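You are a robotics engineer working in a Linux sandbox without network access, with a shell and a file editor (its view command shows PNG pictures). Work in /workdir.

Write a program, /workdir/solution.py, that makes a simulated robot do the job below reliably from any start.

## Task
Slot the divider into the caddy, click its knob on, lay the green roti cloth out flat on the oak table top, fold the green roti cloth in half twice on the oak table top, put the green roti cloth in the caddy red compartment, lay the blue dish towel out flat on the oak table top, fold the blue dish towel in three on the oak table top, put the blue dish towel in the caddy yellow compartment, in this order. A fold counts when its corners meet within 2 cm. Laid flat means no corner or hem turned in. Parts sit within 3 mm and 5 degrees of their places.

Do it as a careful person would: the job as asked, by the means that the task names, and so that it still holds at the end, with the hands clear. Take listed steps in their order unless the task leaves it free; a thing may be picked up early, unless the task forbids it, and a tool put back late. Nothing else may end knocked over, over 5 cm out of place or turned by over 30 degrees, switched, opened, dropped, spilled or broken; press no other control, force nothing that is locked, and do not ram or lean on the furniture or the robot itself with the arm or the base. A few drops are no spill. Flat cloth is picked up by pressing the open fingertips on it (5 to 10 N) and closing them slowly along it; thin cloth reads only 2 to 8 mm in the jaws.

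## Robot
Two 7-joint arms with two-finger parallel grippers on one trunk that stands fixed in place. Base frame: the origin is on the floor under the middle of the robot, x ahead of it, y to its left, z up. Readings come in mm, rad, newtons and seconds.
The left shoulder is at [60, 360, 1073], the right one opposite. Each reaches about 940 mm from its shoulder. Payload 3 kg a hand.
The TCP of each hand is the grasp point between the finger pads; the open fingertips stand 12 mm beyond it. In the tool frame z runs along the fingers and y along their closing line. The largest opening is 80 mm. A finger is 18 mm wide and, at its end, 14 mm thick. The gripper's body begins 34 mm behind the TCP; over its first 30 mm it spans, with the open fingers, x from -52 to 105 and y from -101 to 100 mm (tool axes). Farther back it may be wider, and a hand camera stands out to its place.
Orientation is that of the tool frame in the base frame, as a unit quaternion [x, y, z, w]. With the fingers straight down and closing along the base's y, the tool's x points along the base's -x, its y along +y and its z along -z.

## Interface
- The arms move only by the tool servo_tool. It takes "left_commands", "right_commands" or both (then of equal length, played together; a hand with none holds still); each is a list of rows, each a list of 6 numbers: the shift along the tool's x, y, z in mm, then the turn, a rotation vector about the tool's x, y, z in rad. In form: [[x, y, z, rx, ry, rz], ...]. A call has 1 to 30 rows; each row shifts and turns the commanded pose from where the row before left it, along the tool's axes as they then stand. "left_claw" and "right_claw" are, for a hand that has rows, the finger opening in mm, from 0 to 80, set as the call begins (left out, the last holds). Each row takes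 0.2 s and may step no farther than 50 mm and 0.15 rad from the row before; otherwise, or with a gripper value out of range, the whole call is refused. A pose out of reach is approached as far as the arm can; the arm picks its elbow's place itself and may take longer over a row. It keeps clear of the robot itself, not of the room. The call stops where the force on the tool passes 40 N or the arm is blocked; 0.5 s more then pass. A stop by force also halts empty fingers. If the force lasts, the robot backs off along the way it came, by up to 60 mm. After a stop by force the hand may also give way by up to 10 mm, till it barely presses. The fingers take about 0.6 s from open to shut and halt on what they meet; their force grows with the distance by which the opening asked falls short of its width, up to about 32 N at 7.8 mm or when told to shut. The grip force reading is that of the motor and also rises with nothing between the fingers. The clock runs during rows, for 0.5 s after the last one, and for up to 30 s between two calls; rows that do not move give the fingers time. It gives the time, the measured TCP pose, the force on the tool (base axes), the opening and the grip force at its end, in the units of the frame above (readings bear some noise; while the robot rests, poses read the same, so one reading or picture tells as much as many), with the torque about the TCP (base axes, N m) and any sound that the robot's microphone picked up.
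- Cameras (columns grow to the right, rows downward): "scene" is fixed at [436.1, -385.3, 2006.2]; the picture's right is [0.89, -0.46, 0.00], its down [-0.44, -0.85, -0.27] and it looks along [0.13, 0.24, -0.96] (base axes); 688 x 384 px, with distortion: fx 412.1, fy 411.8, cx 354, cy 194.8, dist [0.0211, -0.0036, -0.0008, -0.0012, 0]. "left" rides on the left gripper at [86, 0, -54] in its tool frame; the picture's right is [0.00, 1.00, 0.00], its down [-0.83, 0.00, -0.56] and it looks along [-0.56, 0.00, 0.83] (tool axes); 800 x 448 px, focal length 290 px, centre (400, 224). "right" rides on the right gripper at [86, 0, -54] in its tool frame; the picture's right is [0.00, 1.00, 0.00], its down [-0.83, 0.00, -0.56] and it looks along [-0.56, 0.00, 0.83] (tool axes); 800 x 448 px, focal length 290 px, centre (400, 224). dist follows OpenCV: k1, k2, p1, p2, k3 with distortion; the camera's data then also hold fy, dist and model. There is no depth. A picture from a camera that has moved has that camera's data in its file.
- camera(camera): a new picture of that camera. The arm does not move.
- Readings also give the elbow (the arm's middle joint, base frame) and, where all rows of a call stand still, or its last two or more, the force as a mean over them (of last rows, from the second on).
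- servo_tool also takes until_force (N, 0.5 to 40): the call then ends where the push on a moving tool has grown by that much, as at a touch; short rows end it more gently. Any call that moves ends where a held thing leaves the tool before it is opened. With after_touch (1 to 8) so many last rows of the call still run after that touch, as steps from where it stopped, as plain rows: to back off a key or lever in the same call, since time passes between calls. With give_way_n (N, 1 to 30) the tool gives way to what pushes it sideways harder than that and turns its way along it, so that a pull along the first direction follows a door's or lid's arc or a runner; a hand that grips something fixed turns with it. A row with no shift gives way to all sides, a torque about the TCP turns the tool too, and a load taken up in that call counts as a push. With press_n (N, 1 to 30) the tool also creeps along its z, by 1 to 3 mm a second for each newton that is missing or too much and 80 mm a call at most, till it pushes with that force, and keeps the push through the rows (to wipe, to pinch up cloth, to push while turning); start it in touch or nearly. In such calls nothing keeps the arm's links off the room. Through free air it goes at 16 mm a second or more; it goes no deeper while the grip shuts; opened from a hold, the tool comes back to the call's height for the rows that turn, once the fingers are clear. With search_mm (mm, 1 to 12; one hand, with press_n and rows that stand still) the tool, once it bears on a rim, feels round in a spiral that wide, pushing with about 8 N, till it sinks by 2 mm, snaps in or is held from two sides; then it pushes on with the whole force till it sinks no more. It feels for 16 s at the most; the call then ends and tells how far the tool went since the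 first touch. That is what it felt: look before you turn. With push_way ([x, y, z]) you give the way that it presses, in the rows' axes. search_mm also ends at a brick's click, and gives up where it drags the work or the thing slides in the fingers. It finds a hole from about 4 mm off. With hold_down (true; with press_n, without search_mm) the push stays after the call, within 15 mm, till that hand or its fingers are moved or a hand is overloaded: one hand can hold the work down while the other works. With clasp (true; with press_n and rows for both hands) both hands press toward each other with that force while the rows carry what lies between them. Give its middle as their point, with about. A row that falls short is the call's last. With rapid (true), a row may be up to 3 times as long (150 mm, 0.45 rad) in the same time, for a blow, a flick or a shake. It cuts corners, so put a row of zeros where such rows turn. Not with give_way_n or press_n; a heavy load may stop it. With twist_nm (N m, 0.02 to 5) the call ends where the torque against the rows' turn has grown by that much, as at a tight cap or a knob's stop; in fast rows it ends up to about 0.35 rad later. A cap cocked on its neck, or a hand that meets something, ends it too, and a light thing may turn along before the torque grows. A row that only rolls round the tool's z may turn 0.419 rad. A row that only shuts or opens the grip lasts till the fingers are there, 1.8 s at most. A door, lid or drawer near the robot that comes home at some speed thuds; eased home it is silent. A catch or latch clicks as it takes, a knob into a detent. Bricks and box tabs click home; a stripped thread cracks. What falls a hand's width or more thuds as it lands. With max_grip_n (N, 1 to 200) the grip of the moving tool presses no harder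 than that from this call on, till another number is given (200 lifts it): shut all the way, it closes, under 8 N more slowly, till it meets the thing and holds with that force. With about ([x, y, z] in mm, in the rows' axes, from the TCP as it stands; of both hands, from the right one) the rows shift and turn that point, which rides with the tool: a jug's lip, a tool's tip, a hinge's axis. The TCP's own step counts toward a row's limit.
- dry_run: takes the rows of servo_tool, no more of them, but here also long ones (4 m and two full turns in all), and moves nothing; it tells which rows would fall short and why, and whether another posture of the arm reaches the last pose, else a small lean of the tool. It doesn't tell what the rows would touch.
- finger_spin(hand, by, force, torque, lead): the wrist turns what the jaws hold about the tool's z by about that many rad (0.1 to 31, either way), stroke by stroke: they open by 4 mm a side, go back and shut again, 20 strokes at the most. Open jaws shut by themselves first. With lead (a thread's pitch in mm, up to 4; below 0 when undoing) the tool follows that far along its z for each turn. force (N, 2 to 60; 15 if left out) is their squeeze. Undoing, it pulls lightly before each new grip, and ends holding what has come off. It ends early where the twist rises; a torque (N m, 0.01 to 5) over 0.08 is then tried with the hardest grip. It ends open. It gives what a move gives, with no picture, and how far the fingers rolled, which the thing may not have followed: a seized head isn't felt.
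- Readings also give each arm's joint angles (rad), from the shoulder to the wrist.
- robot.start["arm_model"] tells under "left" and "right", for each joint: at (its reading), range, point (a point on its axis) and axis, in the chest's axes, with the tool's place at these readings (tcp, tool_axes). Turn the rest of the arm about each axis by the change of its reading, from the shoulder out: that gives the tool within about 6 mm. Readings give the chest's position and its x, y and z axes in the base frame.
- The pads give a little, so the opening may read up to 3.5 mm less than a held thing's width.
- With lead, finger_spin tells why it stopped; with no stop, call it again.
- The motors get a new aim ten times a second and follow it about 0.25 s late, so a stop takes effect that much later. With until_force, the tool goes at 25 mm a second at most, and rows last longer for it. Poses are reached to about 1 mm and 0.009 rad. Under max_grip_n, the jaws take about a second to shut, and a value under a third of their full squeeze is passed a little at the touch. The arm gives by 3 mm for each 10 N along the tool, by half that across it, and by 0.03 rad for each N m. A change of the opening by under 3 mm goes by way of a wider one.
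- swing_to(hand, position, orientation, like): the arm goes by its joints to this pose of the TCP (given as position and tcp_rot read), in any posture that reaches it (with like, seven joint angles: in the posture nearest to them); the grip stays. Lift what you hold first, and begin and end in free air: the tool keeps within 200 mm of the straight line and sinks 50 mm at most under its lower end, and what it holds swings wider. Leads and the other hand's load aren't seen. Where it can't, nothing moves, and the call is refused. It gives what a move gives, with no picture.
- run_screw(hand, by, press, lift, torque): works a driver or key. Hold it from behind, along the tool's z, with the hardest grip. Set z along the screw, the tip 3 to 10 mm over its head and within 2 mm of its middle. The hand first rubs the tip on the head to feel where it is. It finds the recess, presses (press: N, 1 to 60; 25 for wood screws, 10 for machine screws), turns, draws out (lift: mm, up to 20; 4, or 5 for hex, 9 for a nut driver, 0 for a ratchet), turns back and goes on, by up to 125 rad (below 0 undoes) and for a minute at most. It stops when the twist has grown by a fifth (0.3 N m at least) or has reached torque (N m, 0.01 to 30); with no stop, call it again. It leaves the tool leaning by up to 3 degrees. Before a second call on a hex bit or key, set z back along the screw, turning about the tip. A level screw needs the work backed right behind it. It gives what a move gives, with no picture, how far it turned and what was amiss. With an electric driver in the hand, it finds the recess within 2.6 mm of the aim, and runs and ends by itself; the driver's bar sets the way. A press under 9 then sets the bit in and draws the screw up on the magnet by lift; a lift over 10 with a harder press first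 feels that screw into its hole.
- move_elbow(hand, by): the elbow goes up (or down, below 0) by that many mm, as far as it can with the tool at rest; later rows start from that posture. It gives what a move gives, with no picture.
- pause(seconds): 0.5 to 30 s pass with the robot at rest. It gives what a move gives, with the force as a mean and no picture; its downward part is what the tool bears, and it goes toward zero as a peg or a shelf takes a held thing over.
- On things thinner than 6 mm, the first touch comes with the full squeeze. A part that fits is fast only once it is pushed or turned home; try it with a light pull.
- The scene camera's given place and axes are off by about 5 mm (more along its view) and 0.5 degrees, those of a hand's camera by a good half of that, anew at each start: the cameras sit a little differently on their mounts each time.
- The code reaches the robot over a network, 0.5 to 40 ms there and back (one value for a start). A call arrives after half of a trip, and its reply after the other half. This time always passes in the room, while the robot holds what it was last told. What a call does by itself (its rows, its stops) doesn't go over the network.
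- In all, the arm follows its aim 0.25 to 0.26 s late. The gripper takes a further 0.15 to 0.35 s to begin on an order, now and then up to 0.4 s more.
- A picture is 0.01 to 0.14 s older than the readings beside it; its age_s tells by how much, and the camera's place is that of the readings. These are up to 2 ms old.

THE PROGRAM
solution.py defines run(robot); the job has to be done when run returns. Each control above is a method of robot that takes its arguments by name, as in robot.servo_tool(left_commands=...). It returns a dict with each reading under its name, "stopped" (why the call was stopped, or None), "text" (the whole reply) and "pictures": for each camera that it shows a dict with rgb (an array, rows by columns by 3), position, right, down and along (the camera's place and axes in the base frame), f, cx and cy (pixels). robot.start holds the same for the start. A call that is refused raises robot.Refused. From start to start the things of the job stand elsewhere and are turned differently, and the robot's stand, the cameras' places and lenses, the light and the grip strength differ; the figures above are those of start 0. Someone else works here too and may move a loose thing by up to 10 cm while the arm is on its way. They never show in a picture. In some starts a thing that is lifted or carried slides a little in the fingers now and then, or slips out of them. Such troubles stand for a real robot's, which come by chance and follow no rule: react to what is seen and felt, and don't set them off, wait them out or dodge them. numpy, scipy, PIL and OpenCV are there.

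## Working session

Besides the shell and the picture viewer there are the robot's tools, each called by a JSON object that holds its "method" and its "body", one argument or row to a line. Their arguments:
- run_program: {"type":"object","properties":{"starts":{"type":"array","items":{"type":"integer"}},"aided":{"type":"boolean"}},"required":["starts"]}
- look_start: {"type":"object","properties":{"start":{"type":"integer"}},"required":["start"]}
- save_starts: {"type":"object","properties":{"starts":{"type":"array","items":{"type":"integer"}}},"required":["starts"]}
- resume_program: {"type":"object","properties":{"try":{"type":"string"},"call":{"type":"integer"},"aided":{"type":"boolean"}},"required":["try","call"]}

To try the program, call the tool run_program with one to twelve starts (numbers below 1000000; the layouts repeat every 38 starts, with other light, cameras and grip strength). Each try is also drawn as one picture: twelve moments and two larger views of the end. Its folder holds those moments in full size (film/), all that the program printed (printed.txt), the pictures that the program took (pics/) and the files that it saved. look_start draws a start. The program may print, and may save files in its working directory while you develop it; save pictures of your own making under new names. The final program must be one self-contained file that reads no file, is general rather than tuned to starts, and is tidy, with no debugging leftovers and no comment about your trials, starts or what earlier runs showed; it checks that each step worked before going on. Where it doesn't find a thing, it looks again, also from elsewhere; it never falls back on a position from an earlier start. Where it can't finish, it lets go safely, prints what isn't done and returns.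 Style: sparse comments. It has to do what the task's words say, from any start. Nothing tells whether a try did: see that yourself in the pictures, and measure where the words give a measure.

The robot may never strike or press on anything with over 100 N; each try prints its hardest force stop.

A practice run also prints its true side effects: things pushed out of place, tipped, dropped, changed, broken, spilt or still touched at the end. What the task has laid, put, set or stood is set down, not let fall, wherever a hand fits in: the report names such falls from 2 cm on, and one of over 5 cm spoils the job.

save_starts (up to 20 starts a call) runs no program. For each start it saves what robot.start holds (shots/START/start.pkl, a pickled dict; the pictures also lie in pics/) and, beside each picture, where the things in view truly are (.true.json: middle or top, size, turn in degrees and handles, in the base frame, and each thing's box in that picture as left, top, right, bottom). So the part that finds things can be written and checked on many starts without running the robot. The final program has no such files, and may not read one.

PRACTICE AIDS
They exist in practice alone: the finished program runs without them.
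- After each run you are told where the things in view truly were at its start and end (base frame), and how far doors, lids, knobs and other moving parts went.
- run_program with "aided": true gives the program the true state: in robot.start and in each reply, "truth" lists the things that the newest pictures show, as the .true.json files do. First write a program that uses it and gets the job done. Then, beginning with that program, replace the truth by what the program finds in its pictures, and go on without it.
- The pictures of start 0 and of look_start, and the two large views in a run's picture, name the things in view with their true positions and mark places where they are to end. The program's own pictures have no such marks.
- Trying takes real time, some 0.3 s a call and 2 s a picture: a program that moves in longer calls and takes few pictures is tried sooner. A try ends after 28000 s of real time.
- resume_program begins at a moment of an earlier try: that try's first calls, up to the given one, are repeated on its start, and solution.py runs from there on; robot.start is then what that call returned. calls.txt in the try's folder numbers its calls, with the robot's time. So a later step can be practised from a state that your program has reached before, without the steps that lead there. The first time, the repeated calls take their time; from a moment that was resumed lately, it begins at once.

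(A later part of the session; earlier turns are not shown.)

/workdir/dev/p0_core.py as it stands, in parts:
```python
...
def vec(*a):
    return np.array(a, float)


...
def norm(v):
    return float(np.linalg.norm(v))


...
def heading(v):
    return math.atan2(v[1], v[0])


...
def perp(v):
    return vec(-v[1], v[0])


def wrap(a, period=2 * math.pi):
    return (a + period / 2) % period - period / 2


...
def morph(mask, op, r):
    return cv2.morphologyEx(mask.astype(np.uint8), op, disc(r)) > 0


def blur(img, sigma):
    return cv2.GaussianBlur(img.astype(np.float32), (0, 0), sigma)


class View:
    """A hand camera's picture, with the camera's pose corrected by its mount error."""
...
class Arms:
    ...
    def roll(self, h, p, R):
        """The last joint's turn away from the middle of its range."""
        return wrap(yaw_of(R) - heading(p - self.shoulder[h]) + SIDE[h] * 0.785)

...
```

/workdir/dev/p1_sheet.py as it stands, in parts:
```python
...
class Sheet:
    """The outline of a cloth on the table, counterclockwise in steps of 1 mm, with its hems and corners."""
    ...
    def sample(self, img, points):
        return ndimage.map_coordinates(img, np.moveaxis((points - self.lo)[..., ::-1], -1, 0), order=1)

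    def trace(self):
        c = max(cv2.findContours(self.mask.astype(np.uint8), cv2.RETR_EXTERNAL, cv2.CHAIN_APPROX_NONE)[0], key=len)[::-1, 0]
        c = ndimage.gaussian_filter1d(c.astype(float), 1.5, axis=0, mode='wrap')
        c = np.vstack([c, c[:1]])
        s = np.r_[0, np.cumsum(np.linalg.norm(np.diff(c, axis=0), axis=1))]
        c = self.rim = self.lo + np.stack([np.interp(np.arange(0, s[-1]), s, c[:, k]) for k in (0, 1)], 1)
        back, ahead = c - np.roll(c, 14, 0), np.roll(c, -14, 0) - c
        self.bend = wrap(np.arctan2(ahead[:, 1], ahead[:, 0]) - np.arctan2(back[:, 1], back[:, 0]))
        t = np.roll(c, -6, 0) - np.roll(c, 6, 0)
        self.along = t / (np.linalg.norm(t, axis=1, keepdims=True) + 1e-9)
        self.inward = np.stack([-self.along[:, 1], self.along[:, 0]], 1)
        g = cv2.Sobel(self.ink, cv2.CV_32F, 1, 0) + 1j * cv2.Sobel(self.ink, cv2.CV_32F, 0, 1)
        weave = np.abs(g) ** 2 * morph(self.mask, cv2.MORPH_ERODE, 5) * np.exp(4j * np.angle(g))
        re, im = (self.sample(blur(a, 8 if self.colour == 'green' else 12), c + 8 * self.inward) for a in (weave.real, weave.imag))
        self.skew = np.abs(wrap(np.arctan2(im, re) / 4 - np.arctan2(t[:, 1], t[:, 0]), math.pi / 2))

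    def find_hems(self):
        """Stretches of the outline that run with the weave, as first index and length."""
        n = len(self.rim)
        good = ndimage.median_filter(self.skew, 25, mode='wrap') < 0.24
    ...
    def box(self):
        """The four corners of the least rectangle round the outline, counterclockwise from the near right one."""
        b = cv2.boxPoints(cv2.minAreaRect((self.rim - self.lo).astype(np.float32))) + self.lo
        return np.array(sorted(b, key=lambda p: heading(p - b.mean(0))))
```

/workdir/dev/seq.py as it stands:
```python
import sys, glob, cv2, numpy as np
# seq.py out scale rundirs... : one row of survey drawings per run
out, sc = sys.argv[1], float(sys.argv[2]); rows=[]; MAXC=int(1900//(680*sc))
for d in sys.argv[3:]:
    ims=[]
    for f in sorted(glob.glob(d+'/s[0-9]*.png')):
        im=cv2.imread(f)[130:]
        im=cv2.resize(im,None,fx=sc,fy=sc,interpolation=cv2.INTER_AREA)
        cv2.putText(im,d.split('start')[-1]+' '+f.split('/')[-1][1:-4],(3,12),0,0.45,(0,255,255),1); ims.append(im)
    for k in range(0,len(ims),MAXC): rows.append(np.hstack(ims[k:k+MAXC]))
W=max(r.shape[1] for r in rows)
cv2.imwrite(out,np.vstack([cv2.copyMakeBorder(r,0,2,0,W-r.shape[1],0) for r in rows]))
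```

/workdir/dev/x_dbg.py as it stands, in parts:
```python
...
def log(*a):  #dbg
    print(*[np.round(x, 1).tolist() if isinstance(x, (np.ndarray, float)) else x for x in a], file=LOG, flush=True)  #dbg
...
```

View /workdir/view/a.png

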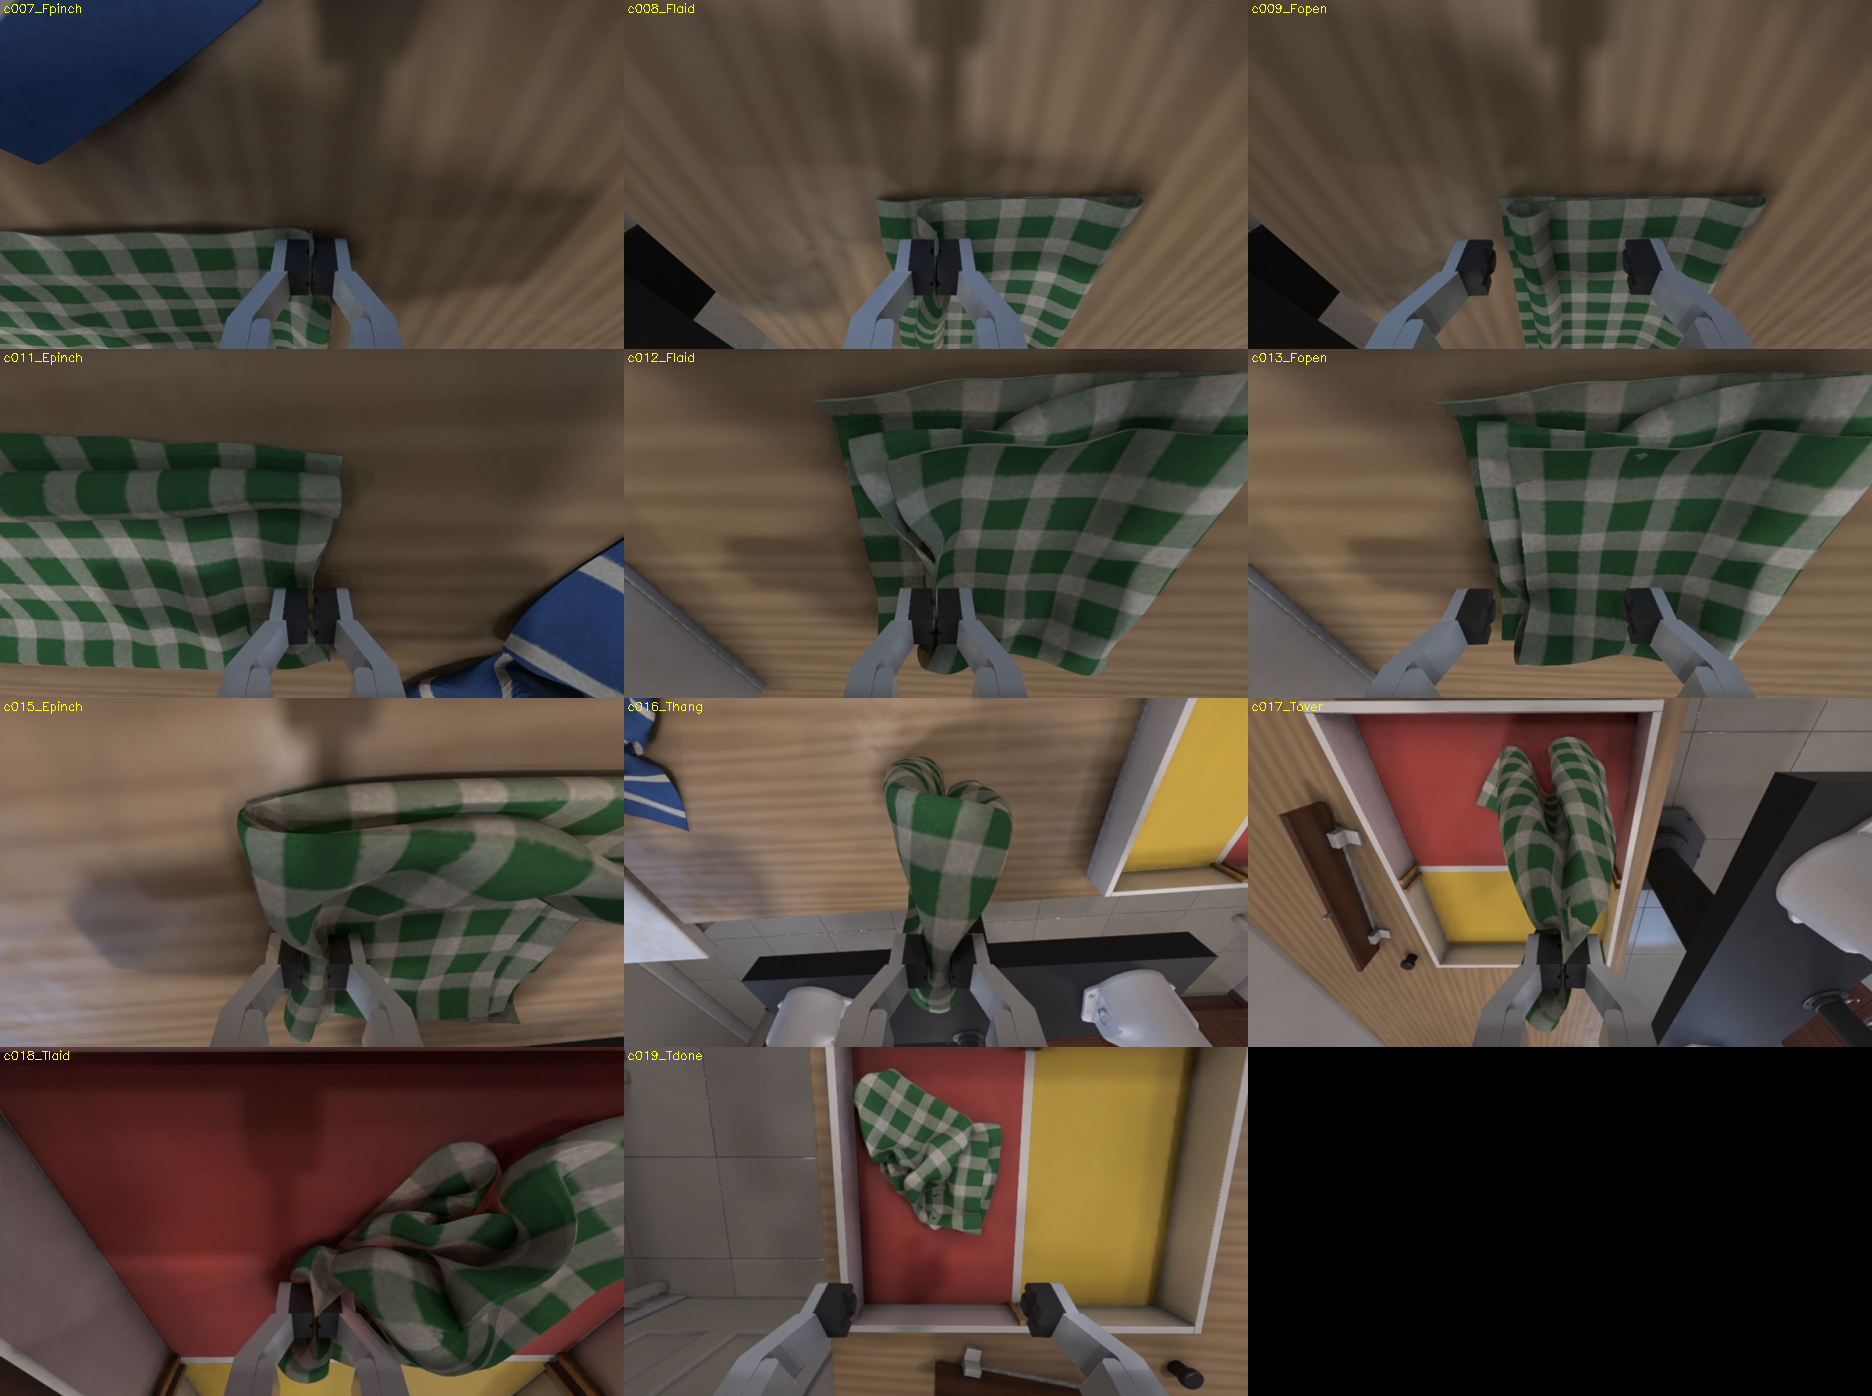

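View /workdir/view/b.png

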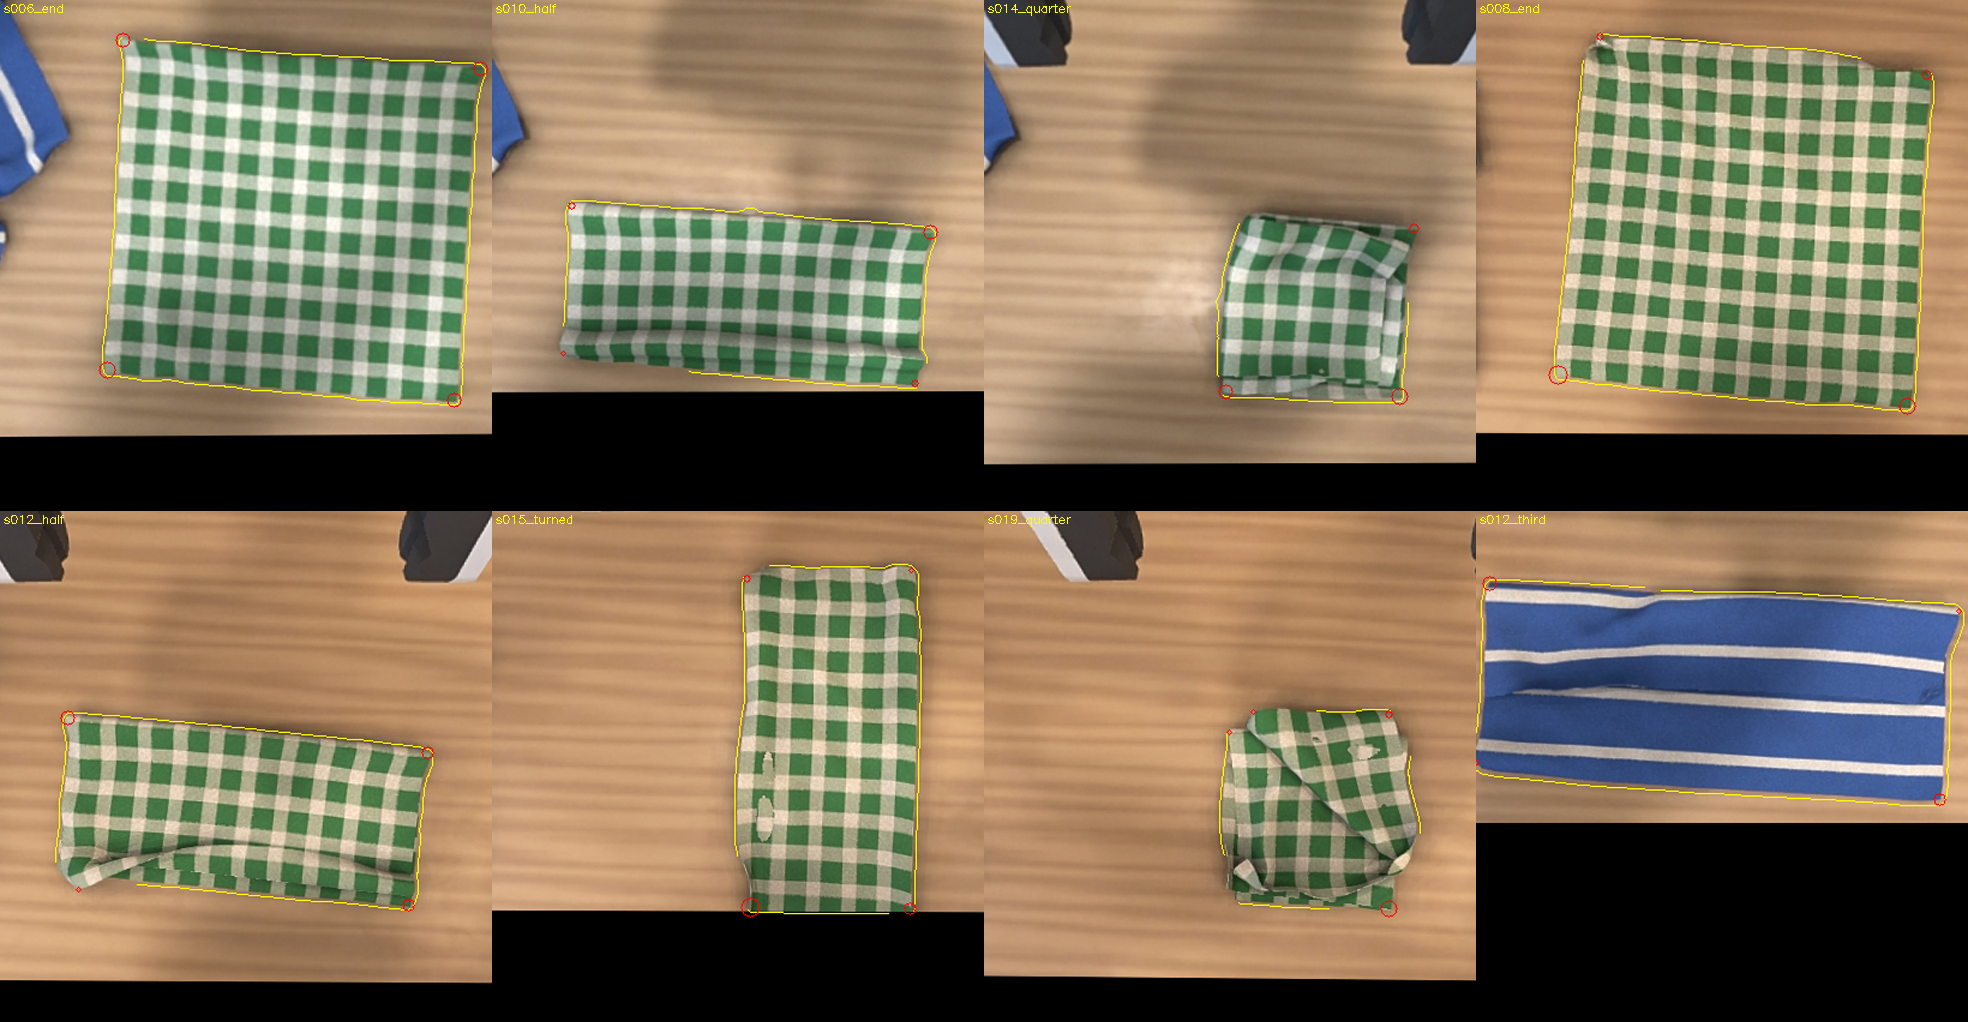

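```bash
cd /workdir
python dev/seq.py view/a.png 0.34 runs/011_start{5,8,20,21,22,36}; grep -B3 -A3 ended runs/011_start21/log.txt | cut -c1-420 | head -30
```

```text
survey blue 49170 [156.0, 467.5] [(446, 98), (1060, 240)] [(561, 0.0), (1014, 0.09), (1060, 0.88)]
press t 52.3 [] ('l', [531.7, 79.6, 744.8], [-0.8, -1.0, 4.2], 39.7) ('r', [404.9, -81.9, 745.8], [-0.4, -1.0, 5.3], 39.8)
pinch t 54.2 [] ('l', [531.7, 79.4, 744.7], [-1.4, -0.6, 8.0], 2.5) ('r', [404.7, -81.9, 746.0], [-1.0, 0.7, 6.8], 2.2)
ended t 58.7 ["stopped in row 2 (left hand): the force on the tool changed by as much as was asked; the commanded pose now lies on the row's line, as far along as the tool got"] ('l', [568.5, 232.6, 1138.8], [-0.6, -2.2, -0.4], 2.5) ('r', [514.1, 21.3, 1136.0], [1.1, 2.6, 0.0], 2.2)
frame [600.0, 111.9] -14.3 -293.5 159.5
laid t 65.6 [] ('l', [782.9, 175.7, 752.0], [-0.3, -0.6, 0.8], 2.5) ('r', [729.8, -33.7, 754.2], [-0.5, 0.1, 0.2], 2.2)
survey blue 71087 [256.7, 297.9] [(2, 114), (128, 95), (451, 68), (534, 259), (793, 253)] [(2, 0.7), (246, 0.01), (519, 0.31), (793, 0.53)]
dry left hand would fall short: row 14 (row 14: the arm would meet the other arm; short by 10.0 mm and 0.017 rad; another posture of the arm reaches the last pose)
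press t 77.1 [] ('l', [579.1, 254.4, 745.6], [-1.1, 1.0, 5.8], 40.0) ('r', [530.7, 36.4, 744.0], [-0.5, 1.5, 0.7], 40.1)
pinch t 79.7 [] ('l', [579.9, 254.2, 752.3], [1.7, -0.9, 5.5], 2.9) ('r', [530.9, 36.4, 743.9], [-1.5, -1.3, 7.2], 2.4)
ended t 83.7 ["stopped in row 2 (left hand): the force on the tool changed by as much as was asked; the commanded pose now lies on the row's line, as far along as the tool got"] ('l', [685.3, 215.3, 1135.8], [0.6, -1.9, -1.0], 2.8) ('r', [627.7, -9.5, 1136.3], [0.7, 2.0, -0.5], 2.4)
frame [600.0, 116.8] -14.3 218.5 -159.5
laid t 91.2 [] ('l', [473.5, 263.1, 757.2], [-0.2, 0.3, -0.1], 2.3) ('r', [416.9, 43.0, 753.8], [0.2, -0.1, 0.2], 2.4)
survey blue 74896 [268.5, 329.3] [(2, 258), (391, 56), (622, 239), (861, 249)] [(2, 0.89), (296, 0.28), (345, 0.44), (595, 0.09), (861, 0.38)]
press t 104.8 [] ('l', [669.3, 198.3, 744.5], [-0.9, -0.7, 4.4], 40.2) ('r', [613.1, -16.9, 744.2], [-1.3, -0.6, 0.5], 39.9)
pinch t 107.2 [] ('l', [669.6, 197.9, 744.9], [-0.2, -0.4, 6.0], 2.6) ('r', [613.5, -16.7, 743.9], [0.2, 0.2, 5.5], 2.4)
ended t 111.1 ["stopped in row 2 (left hand): the force on the tool changed by as much as was asked; the commanded pose now lies on the row's line, as far along as the tool got"] ('l', [569.6, 237.3, 1134.0], [-0.4, -1.6, -0.7], 2.6) ('r', [511.9, 20.8, 1135.6], [0.3, 1.7, -0.5], 2.4)
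frame [600.0, 112.9] -14.3 -293.5 159.5
laid t 118.0 [] ('l', [781.0, 179.8, 755.2], [0.0, 0.4, 0.9], 2.6) ('r', [730.9, -34.2, 752.3], [-0.9, 0.1, -0.2], 2.4)
survey blue 77109 [259.9, 317.9] [(5, 276), (385, 173), (583, 268), (851, 248)] [(5, 0.53), (558, 0.33), (851, 0.34)]
press t 129.0 [] ('l', [574.3, 251.4, 746.5], [-0.1, 0.0, 0.2], 40.1) ('r', [530.9, 18.8, 743.8], [-1.4, -0.5, 2.4], 39.8)
pinch t 131.3 [] ('l', [574.8, 251.1, 746.8], [-1.6, 0.6, 7.1], 1.8) ('r', [530.9, 18.9, 743.8], [-0.2, 0.3, 5.8], 2.5)
ended t 135.4 ["stopped in row 2 (left hand): the force on the tool changed by as much as was asked; the commanded pose now lies on the row's line, as far along as the tool got"] ('l', [687.4, 224.5, 1136.1], [-0.4, -1.4, -0.6], 1.8) ('r', [626.9, -10.0, 1136.7], [0.7, 2.2, -0.4], 2.5)
frame [600.0, 121.7] -14.3 223.5 -159.5
laid t 142.8 [] ('l', [474.2, 274.2, 756.0], [0.0, -0.7, 0.0], 1.8) ('r', [416.8, 40.9, 755.0], [1.7, -0.6, 1.5], 2.6)
survey blue 77589 [281.6, 364.1] [(3, 181), (204, 52), (256, 257), (513, 117), (657, 241), (898, 245)] [(3, 0.78), (204, 0.0), (256, 0.37), (513, 0.62), (898, 0.37)]
press t 155.6 [] ('l', [407.1, 36.0, 744.1], [0.7, -0.7, 1.6], 40.0) ('r', [608.8, -18.8, 744.4], [0.1, 0.4, 0.5], 39.8)
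pinch t 157.9 [] ('l', [407.6, 35.9, 744.0], [-1.0, 1.5, 5.7], 2.3) ('r', [609.5, -18.2, 743.7], [-1.2, -0.8, 4.7], 2.5)
ended t 159.8 ['left hand out of reach, approached as far as the arm can: row 4 (row 4: the arm would meet the other arm; short by 27.0 mm and 0.087 rad)'] ('l', [413.5, 37.7, 851.4], [0.9, -0.6, -0.9], 2.3) ('r', [609.4, -18.0, 866.3], [0.2, -0.6, -0.3], 2.5)
untwist t 166.5 [] ('l', [499.8, 440.2, 980.0], [-0.2, 1.0, 0.3], 80.0) ('r', [610.4, -17.0, 855.7], [0.0, -0.2, 0.0], 80.1)
```

View /workdir/view/a.png

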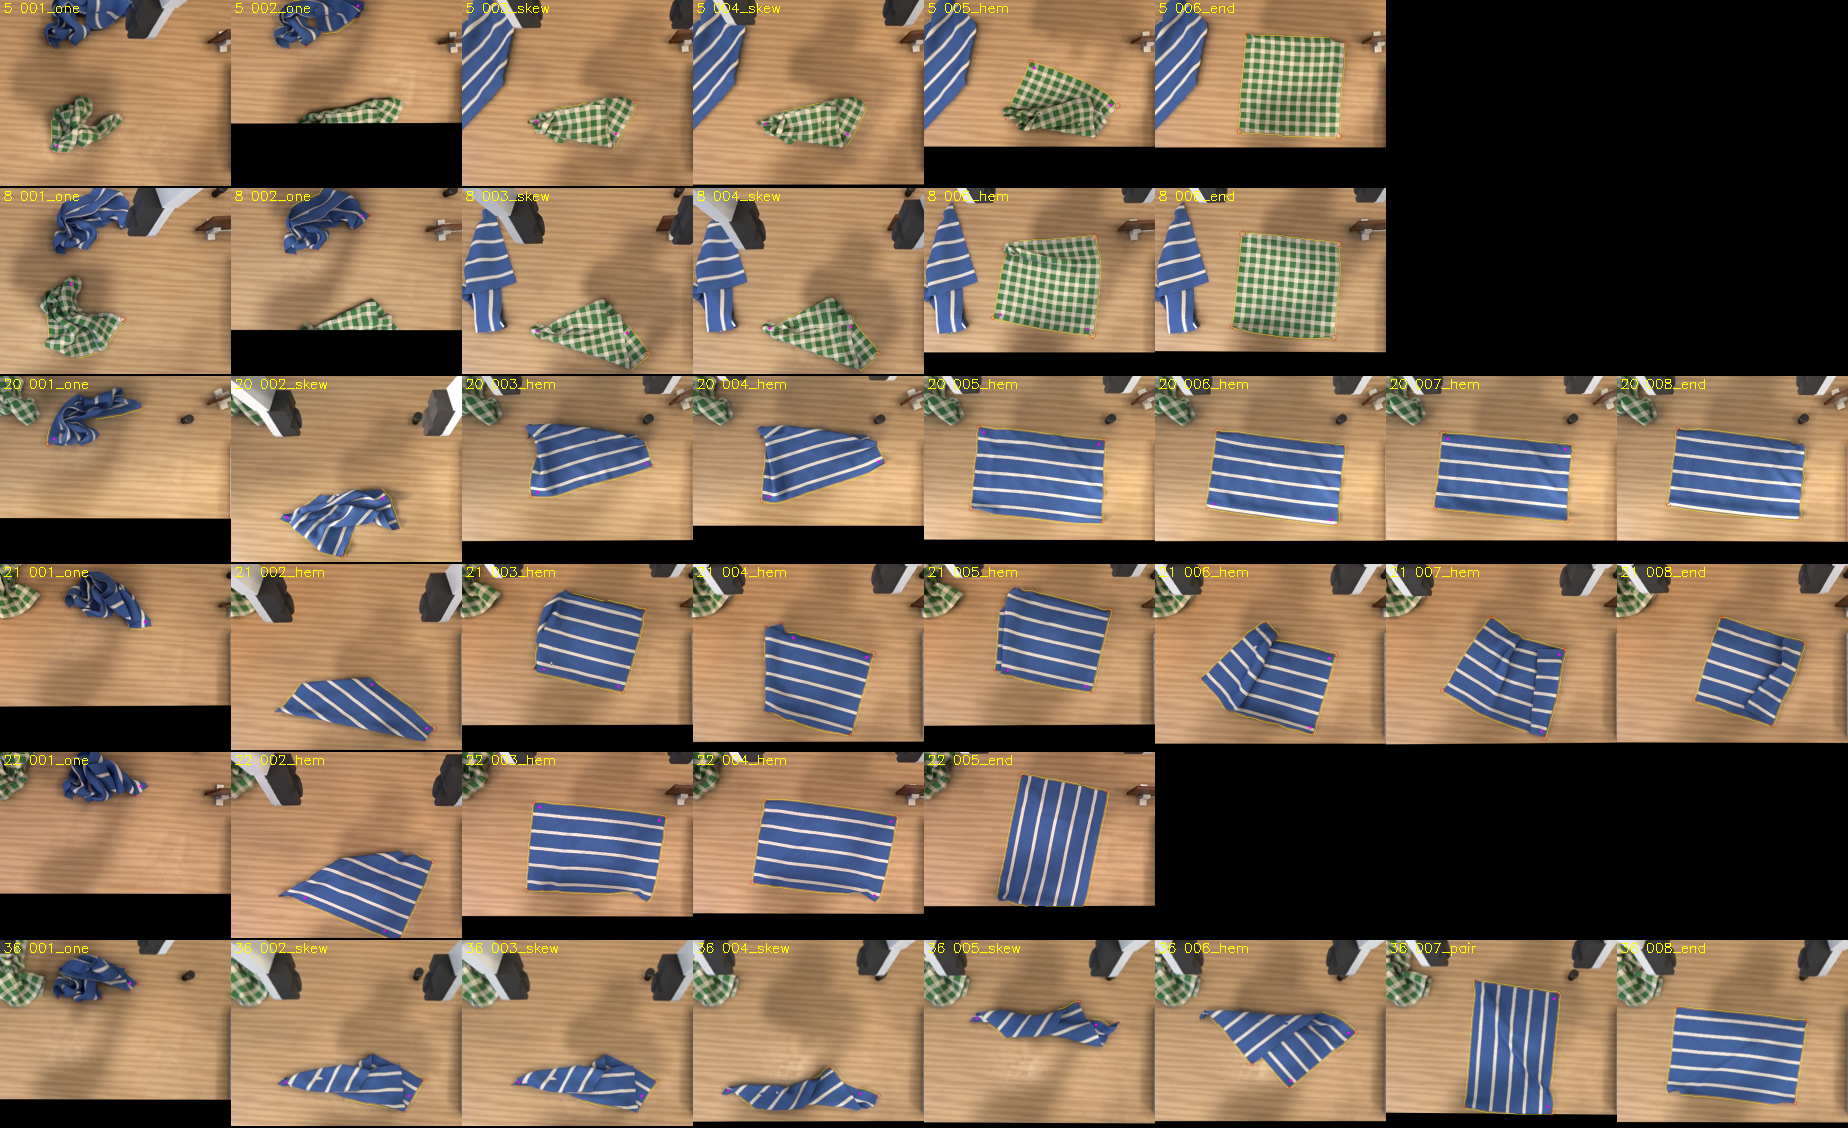

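```bash
cd /workdir && cat > /tmp/pp.py <<'E'
import re,glob,ast,numpy as np
rows=[]
for f in sorted(glob.glob('runs/011_start*/log.txt')):
    L=open(f).read().split('\n')
    for i,l in enumerate(L):
        if l.startswith('press') and L[i+1].startswith('pinch'):
            a=[ast.literal_eval(x) for x in re.findall(r"\('[lr]', .*?\)",l)]
            b=[ast.literal_eval(x) for x in re.findall(r"\('[lr]', .*?\)",L[i+1])]
            for x,y in zip(a,b):
                if x[1][2]<765: rows.append((x[2][2],x[1][2],x[3],y[2][2],y[1][2],y[3]))
r=np.array(rows); e=r[:,5]<0.6
print(len(r),e.sum())
print('empty: Fz z open -> Fz z w'); print(r[e])
for lo,hi in((-9,1),(1,2),(2,3),(3,4),(4,5),(5,20)):
    m=(r[:,0]>=lo)&(r[:,0]<hi); print(lo,hi,m.sum(),(m&e).sum())
E
python /tmp/pp.py; grep -n "press_n" runs/011_start0/calls.txt | head -4 | cut -c1-400
```

```text
159 16
empty: Fz z open -> Fz z w
[[ 7.200e+00  7.438e+02  3.530e+01  5.200e+00  7.441e+02  4.000e-01]
 [-2.000e-01  7.446e+02  4.010e+01  4.700e+00  7.437e+02  1.000e-01]
 [ 2.700e+00  7.444e+02  3.610e+01  7.700e+00  7.442e+02  3.000e-01]
 [ 2.000e-01  7.446e+02  4.010e+01  7.000e+00  7.440e+02  0.000e+00]
 [-3.000e-01  7.440e+02  3.560e+01  6.900e+00  7.437e+02  1.000e-01]
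 [ 3.600e+00  7.496e+02  3.970e+01  5.000e+00  7.485e+02  0.000e+00]
 [ 2.300e+00  7.440e+02  3.550e+01  5.900e+00  7.439e+02  0.000e+00]
 [ 1.900e+00  7.436e+02  3.580e+01  7.200e+00  7.435e+02  2.000e-01]
 [ 1.200e+00  7.448e+02  4.000e+01  5.500e+00  7.445e+02  0.000e+00]
 [ 2.300e+00  7.439e+02  3.660e+01  6.400e+00  7.440e+02  0.000e+00]
 [ 8.000e-01  7.444e+02  3.600e+01  6.900e+00  7.442e+02  1.000e-01]
 [-5.000e-01  7.454e+02  3.590e+01  7.600e+00  7.436e+02  2.000e-01]
 [ 5.000e-01  7.467e+02  4.010e+01  6.400e+00  7.436e+02  0.000e+00]
 [ 4.300e+00  7.436e+02  3.590e+01  7.400e+00  7.436e+02  2.000e-01]
 [-6.000e-01  7.448e+02  4.010e+01  6.500e+00  7.439e+02  0.000e+00]
 [ 3.000e-01  7.442e+02  3.650e+01  5.700e+00  7.434e+02  1.000e-01]]
-9 1 51 8
1 2 28 2
2 3 21 3
3 4 8 1
4 5 11 1
5 20 40 1
```

```bash
cd /workdir && python - <<'E'
import re
p='dev/p1_sheet.py'; s=open(p).read()
s=s.replace('''        self.skew = np.abs(wrap(np.arctan2(im, re) / 4 - np.arctan2(t[:, 1], t[:, 0]), math.pi / 2))
''','''        self.skew = np.abs(wrap(np.arctan2(im, re) / 4 - np.arctan2(t[:, 1], t[:, 0]), math.pi / 2))
        stripes = g ** 2 * morph(self.mask, cv2.MORPH_ERODE, 5)
        re, im = (self.sample(blur(a, 14), c + 14 * self.inward) for a in (stripes.real, stripes.imag))
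        self.lengthwise = np.cos(np.arctan2(im, re) - 2 * np.arctan2(t[:, 1], t[:, 0])) < 0
''')
s=s.replace('''        return np.array(sorted(b, key=lambda p: heading(p - b.mean(0))))
''','''        return np.array(sorted(b, key=lambda p: heading(p - b.mean(0))))

    def quad(self):
        """Corners where the outline's four sides would meet, and by how much each side falls in at most."""
        b = self.box()
        marks = [int(np.argmin(np.linalg.norm(self.rim - p, axis=1))) for p in b]
        sides = [self.rim[(i + np.arange((j - i) % len(self.rim) + 1)) % len(self.rim)] for i, j in zip(marks, np.roll(marks, -1))]
        if min(map(len, sides)) < 30:
            return b, np.full(4, 99.0)
        lines = [cv2.fitLine(np.float32(side[8:-8]), cv2.DIST_L1, 0, 0.01, 0.01).ravel() for side in sides]
        normals = [perp(l[:2]) * np.sign(perp(l[:2]) @ (self.middle - l[2:])) for l in lines]
        if min(abs(perp(normals[k - 1]) @ normals[k]) for k in range(4)) < 0.5:
            return b, np.full(4, 99.0)
        q = np.array([np.linalg.solve([normals[k - 1], normals[k]], [normals[k - 1] @ lines[k - 1][2:], normals[k] @ lines[k][2:]]) for k in range(4)])
        return q, np.array([((side - l[2:]) @ n).max() for side, l, n in zip(sides, lines, normals)])
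''')
open(p,'w').write(s)
E
cat > dev/t_quad.py <<'E'
import sys,glob,pickle,numpy as np
exec(open('/workdir/dev/p0_core.py').read()); exec(open('/workdir/dev/p1_sheet.py').read())
for f in sorted(sum([glob.glob(a) for a in sys.argv[1:]],[])):
    d,col,tc=pickle.load(open(f,'rb'))[:3]
    v=View.__new__(View); v.__dict__.update(d)
    s=Sheet(v,col,tc+vec(-338,-135),tc+vec(338,545),730.)
    if s.area<0.9*{'green':84000,'blue':97000}[col]: continue
    q,dent=s.quad()
    print(f.split('/')[-2:],col,s.area//100,np.int32(np.linalg.norm(q-np.roll(q,-1,0),axis=1)+.5),np.int32(dent+.5),np.int32([np.linalg.norm(s.rim-p,axis=1).min()+.5 for p in q]), [(m,int(s.lengthwise[(k+np.arange(m))%len(s.rim)].mean()>.5)) for k,m in s.hems] if col=='blue' else '')
E
python dev/t_quad.py 'runs/011_start*/v*.pkl'; python - <<'E'
import json
for s in (0,1,2,3):
    for t in json.load(open(f'/workdir/shots/{s}/pics/000_scene.true.json'))['things']:
        if 'cloth' in t['name'] or 'towel' in t['name']: print(s,{k:v for k,v in t.items() if k not in('box',)})
E
```

```text
['011_start0', 'v006.pkl'] green 816 [280 291 275 293] [1 2 1 3] [3 2 3 2] 
['011_start15', 'v003.pkl'] blue 913 [349 250 375 259] [17  8  5 24] [29  6 10  5] [(169, 0), (364, 1), (180, 0), (317, 1)]
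['011_start15', 'v006.pkl'] blue 974 [253 386 254 379] [3 6 3 8] [3 6 6 5] [(383, 1), (242, 0), (368, 1), (224, 0)]
['011_start15', 'v007.pkl'] blue 975 [250 380 253 390] [4 4 3 4] [5 5 3 5] [(336, 1), (256, 0), (387, 1), (241, 0)]
['011_start15', 'v008.pkl'] blue 989 [257 386 253 389] [ 3 12  3 10] [ 3 12  0 10] [(367, 1), (244, 0), (341, 1), (242, 0)]
['011_start2', 'v009.pkl'] green 811 [290 285 271 293] [ 2 14  9  3] [ 1 11 16  3] 
['011_start2', 'v010.pkl'] green 829 [288 289 282 297] [ 4 22 10  4] [ 6  7 23  4] 
['011_start20', 'v005.pkl'] blue 949 [251 373 249 387] [4 3 2 8] [9 0 1 8] [(374, 1), (242, 0), (332, 1), (243, 0)]
['011_start20', 'v006.pkl'] blue 898 [236 378 231 388] [2 4 4 3] [4 2 2 4] [(377, 1), (228, 0), (384, 1), (239, 0)]
['011_start20', 'v008.pkl'] blue 893 [229 379 238 387] [5 9 2 5] [4 8 7 5] [(332, 1), (229, 0), (387, 1), (213, 0)]
['011_start22', 'v003.pkl'] blue 959 [238 393 261 374] [7 4 3 6] [5 6 4 3] [(391, 1), (259, 0), (311, 1), (259, 0)]
['011_start22', 'v004.pkl'] blue 974 [248 394 257 380] [6 9 5 8] [ 5  5 10  4] [(391, 1), (247, 0), (286, 1), (262, 0)]
['011_start22', 'v005.pkl'] blue 948 [344 260 388 261] [ 7  3  4 11] [ 5  5  3 12] [(257, 0), (361, 1), (61, 0), (111, 0), (342, 1)]
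['011_start3', 'v005.pkl'] green 844 [291 287 289 292] [4 8 3 3] [4 7 3 4] 
['011_start30', 'v006.pkl'] green 793 [266 278 290 295] [12 13 10 13] [ 5  7 17 14] 
['011_start30', 'v007.pkl'] green 807 [276 287 277 295] [ 3  8 11  2] [ 2  5 14  3] 
['011_start30', 'v008.pkl'] green 833 [286 284 288 296] [2 7 7 2] [4 6 9 3] 
['011_start36', 'v007.pkl'] blue 917 [357 249 381 243] [3 2 2 8] [3 2 2 8] [(229, 0), (376, 1), (258, 0), (56, 1), (268, 1)]
['011_start36', 'v008.pkl'] blue 965 [254 386 251 377] [2 3 3 9] [7 2 3 3] [(385, 1), (256, 0), (278, 1), (244, 0)]
['011_start4', 'v005.pkl'] green 833 [289 283 287 297] [ 4 22  4  7] [ 7  2 21  1] 
['011_start5', 'v006.pkl'] green 835 [288 288 285 294] [ 3 10  3  2] [ 1 10  2  3] 
['011_start8', 'v006.pkl'] green 841 [285 290 288 298] [ 6  3  2 10] [ 7  5  3 10] 
0 {'name': 'green roti cloth', 'centre': [480.0, 359.0, 746.0], 'corners': [[342.0, 411.0, 731.0], [449.0, 230.0, 749.0], [586.0, 332.0, 731.0], [523.0, 434.0, 744.0]], 'top_z': 780.0}
0 {'name': 'blue dish towel', 'centre': [772.0, 228.0, 751.0], 'corners': [[700.0, 330.0, 741.0], [783.0, 72.0, 738.0], [839.0, 142.0, 740.0], [730.0, 340.0, 755.0]], 'top_z': 793.0}
1 {'name': 'green roti cloth', 'centre': [528.0, 319.0, 747.0], 'corners': [[433.0, 377.0, 731.0], [443.0, 213.0, 741.0], [617.0, 257.0, 740.0], [582.0, 378.0, 751.0]], 'top_z': 781.0}
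1 {'name': 'blue dish towel', 'centre': [829.0, 236.0, 747.0], 'corners': [[798.0, 365.0, 736.0], [749.0, 109.0, 731.0], [923.0, 177.0, 750.0], [838.0, 350.0, 731.0]], 'top_z': 784.0}
2 {'name': 'green roti cloth', 'centre': [488.0, 326.0, 748.0], 'corners': [[396.0, 342.0, 731.0], [440.0, 200.0, 745.0], [589.0, 298.0, 740.0], [521.0, 395.0, 743.0]], 'top_z': 781.0}
2 {'name': 'blue dish towel', 'centre': [746.0, 284.0, 749.0], 'corners': [[676.0, 379.0, 737.0], [692.0, 157.0, 731.0], [796.0, 134.0, 744.0], [739.0, 389.0, 748.0]], 'top_z': 786.0}
3 {'name': 'green roti cloth', 'centre': [514.0, 340.0, 749.0], 'corners': [[408.0, 333.0, 731.0], [517.0, 205.0, 731.0], [614.0, 340.0, 738.0], [460.0, 408.0, 759.0]], 'top_z': 786.0}
3 {'name': 'blue dish towel', 'centre': [775.0, 154.0, 747.0], 'corners': [[718.0, 263.0, 736.0], [816.0, -10.0, 732.0], [816.0, -10.0, 732.0], [817.0, 221.0, 769.0]], 'top_z': 782.0}
```

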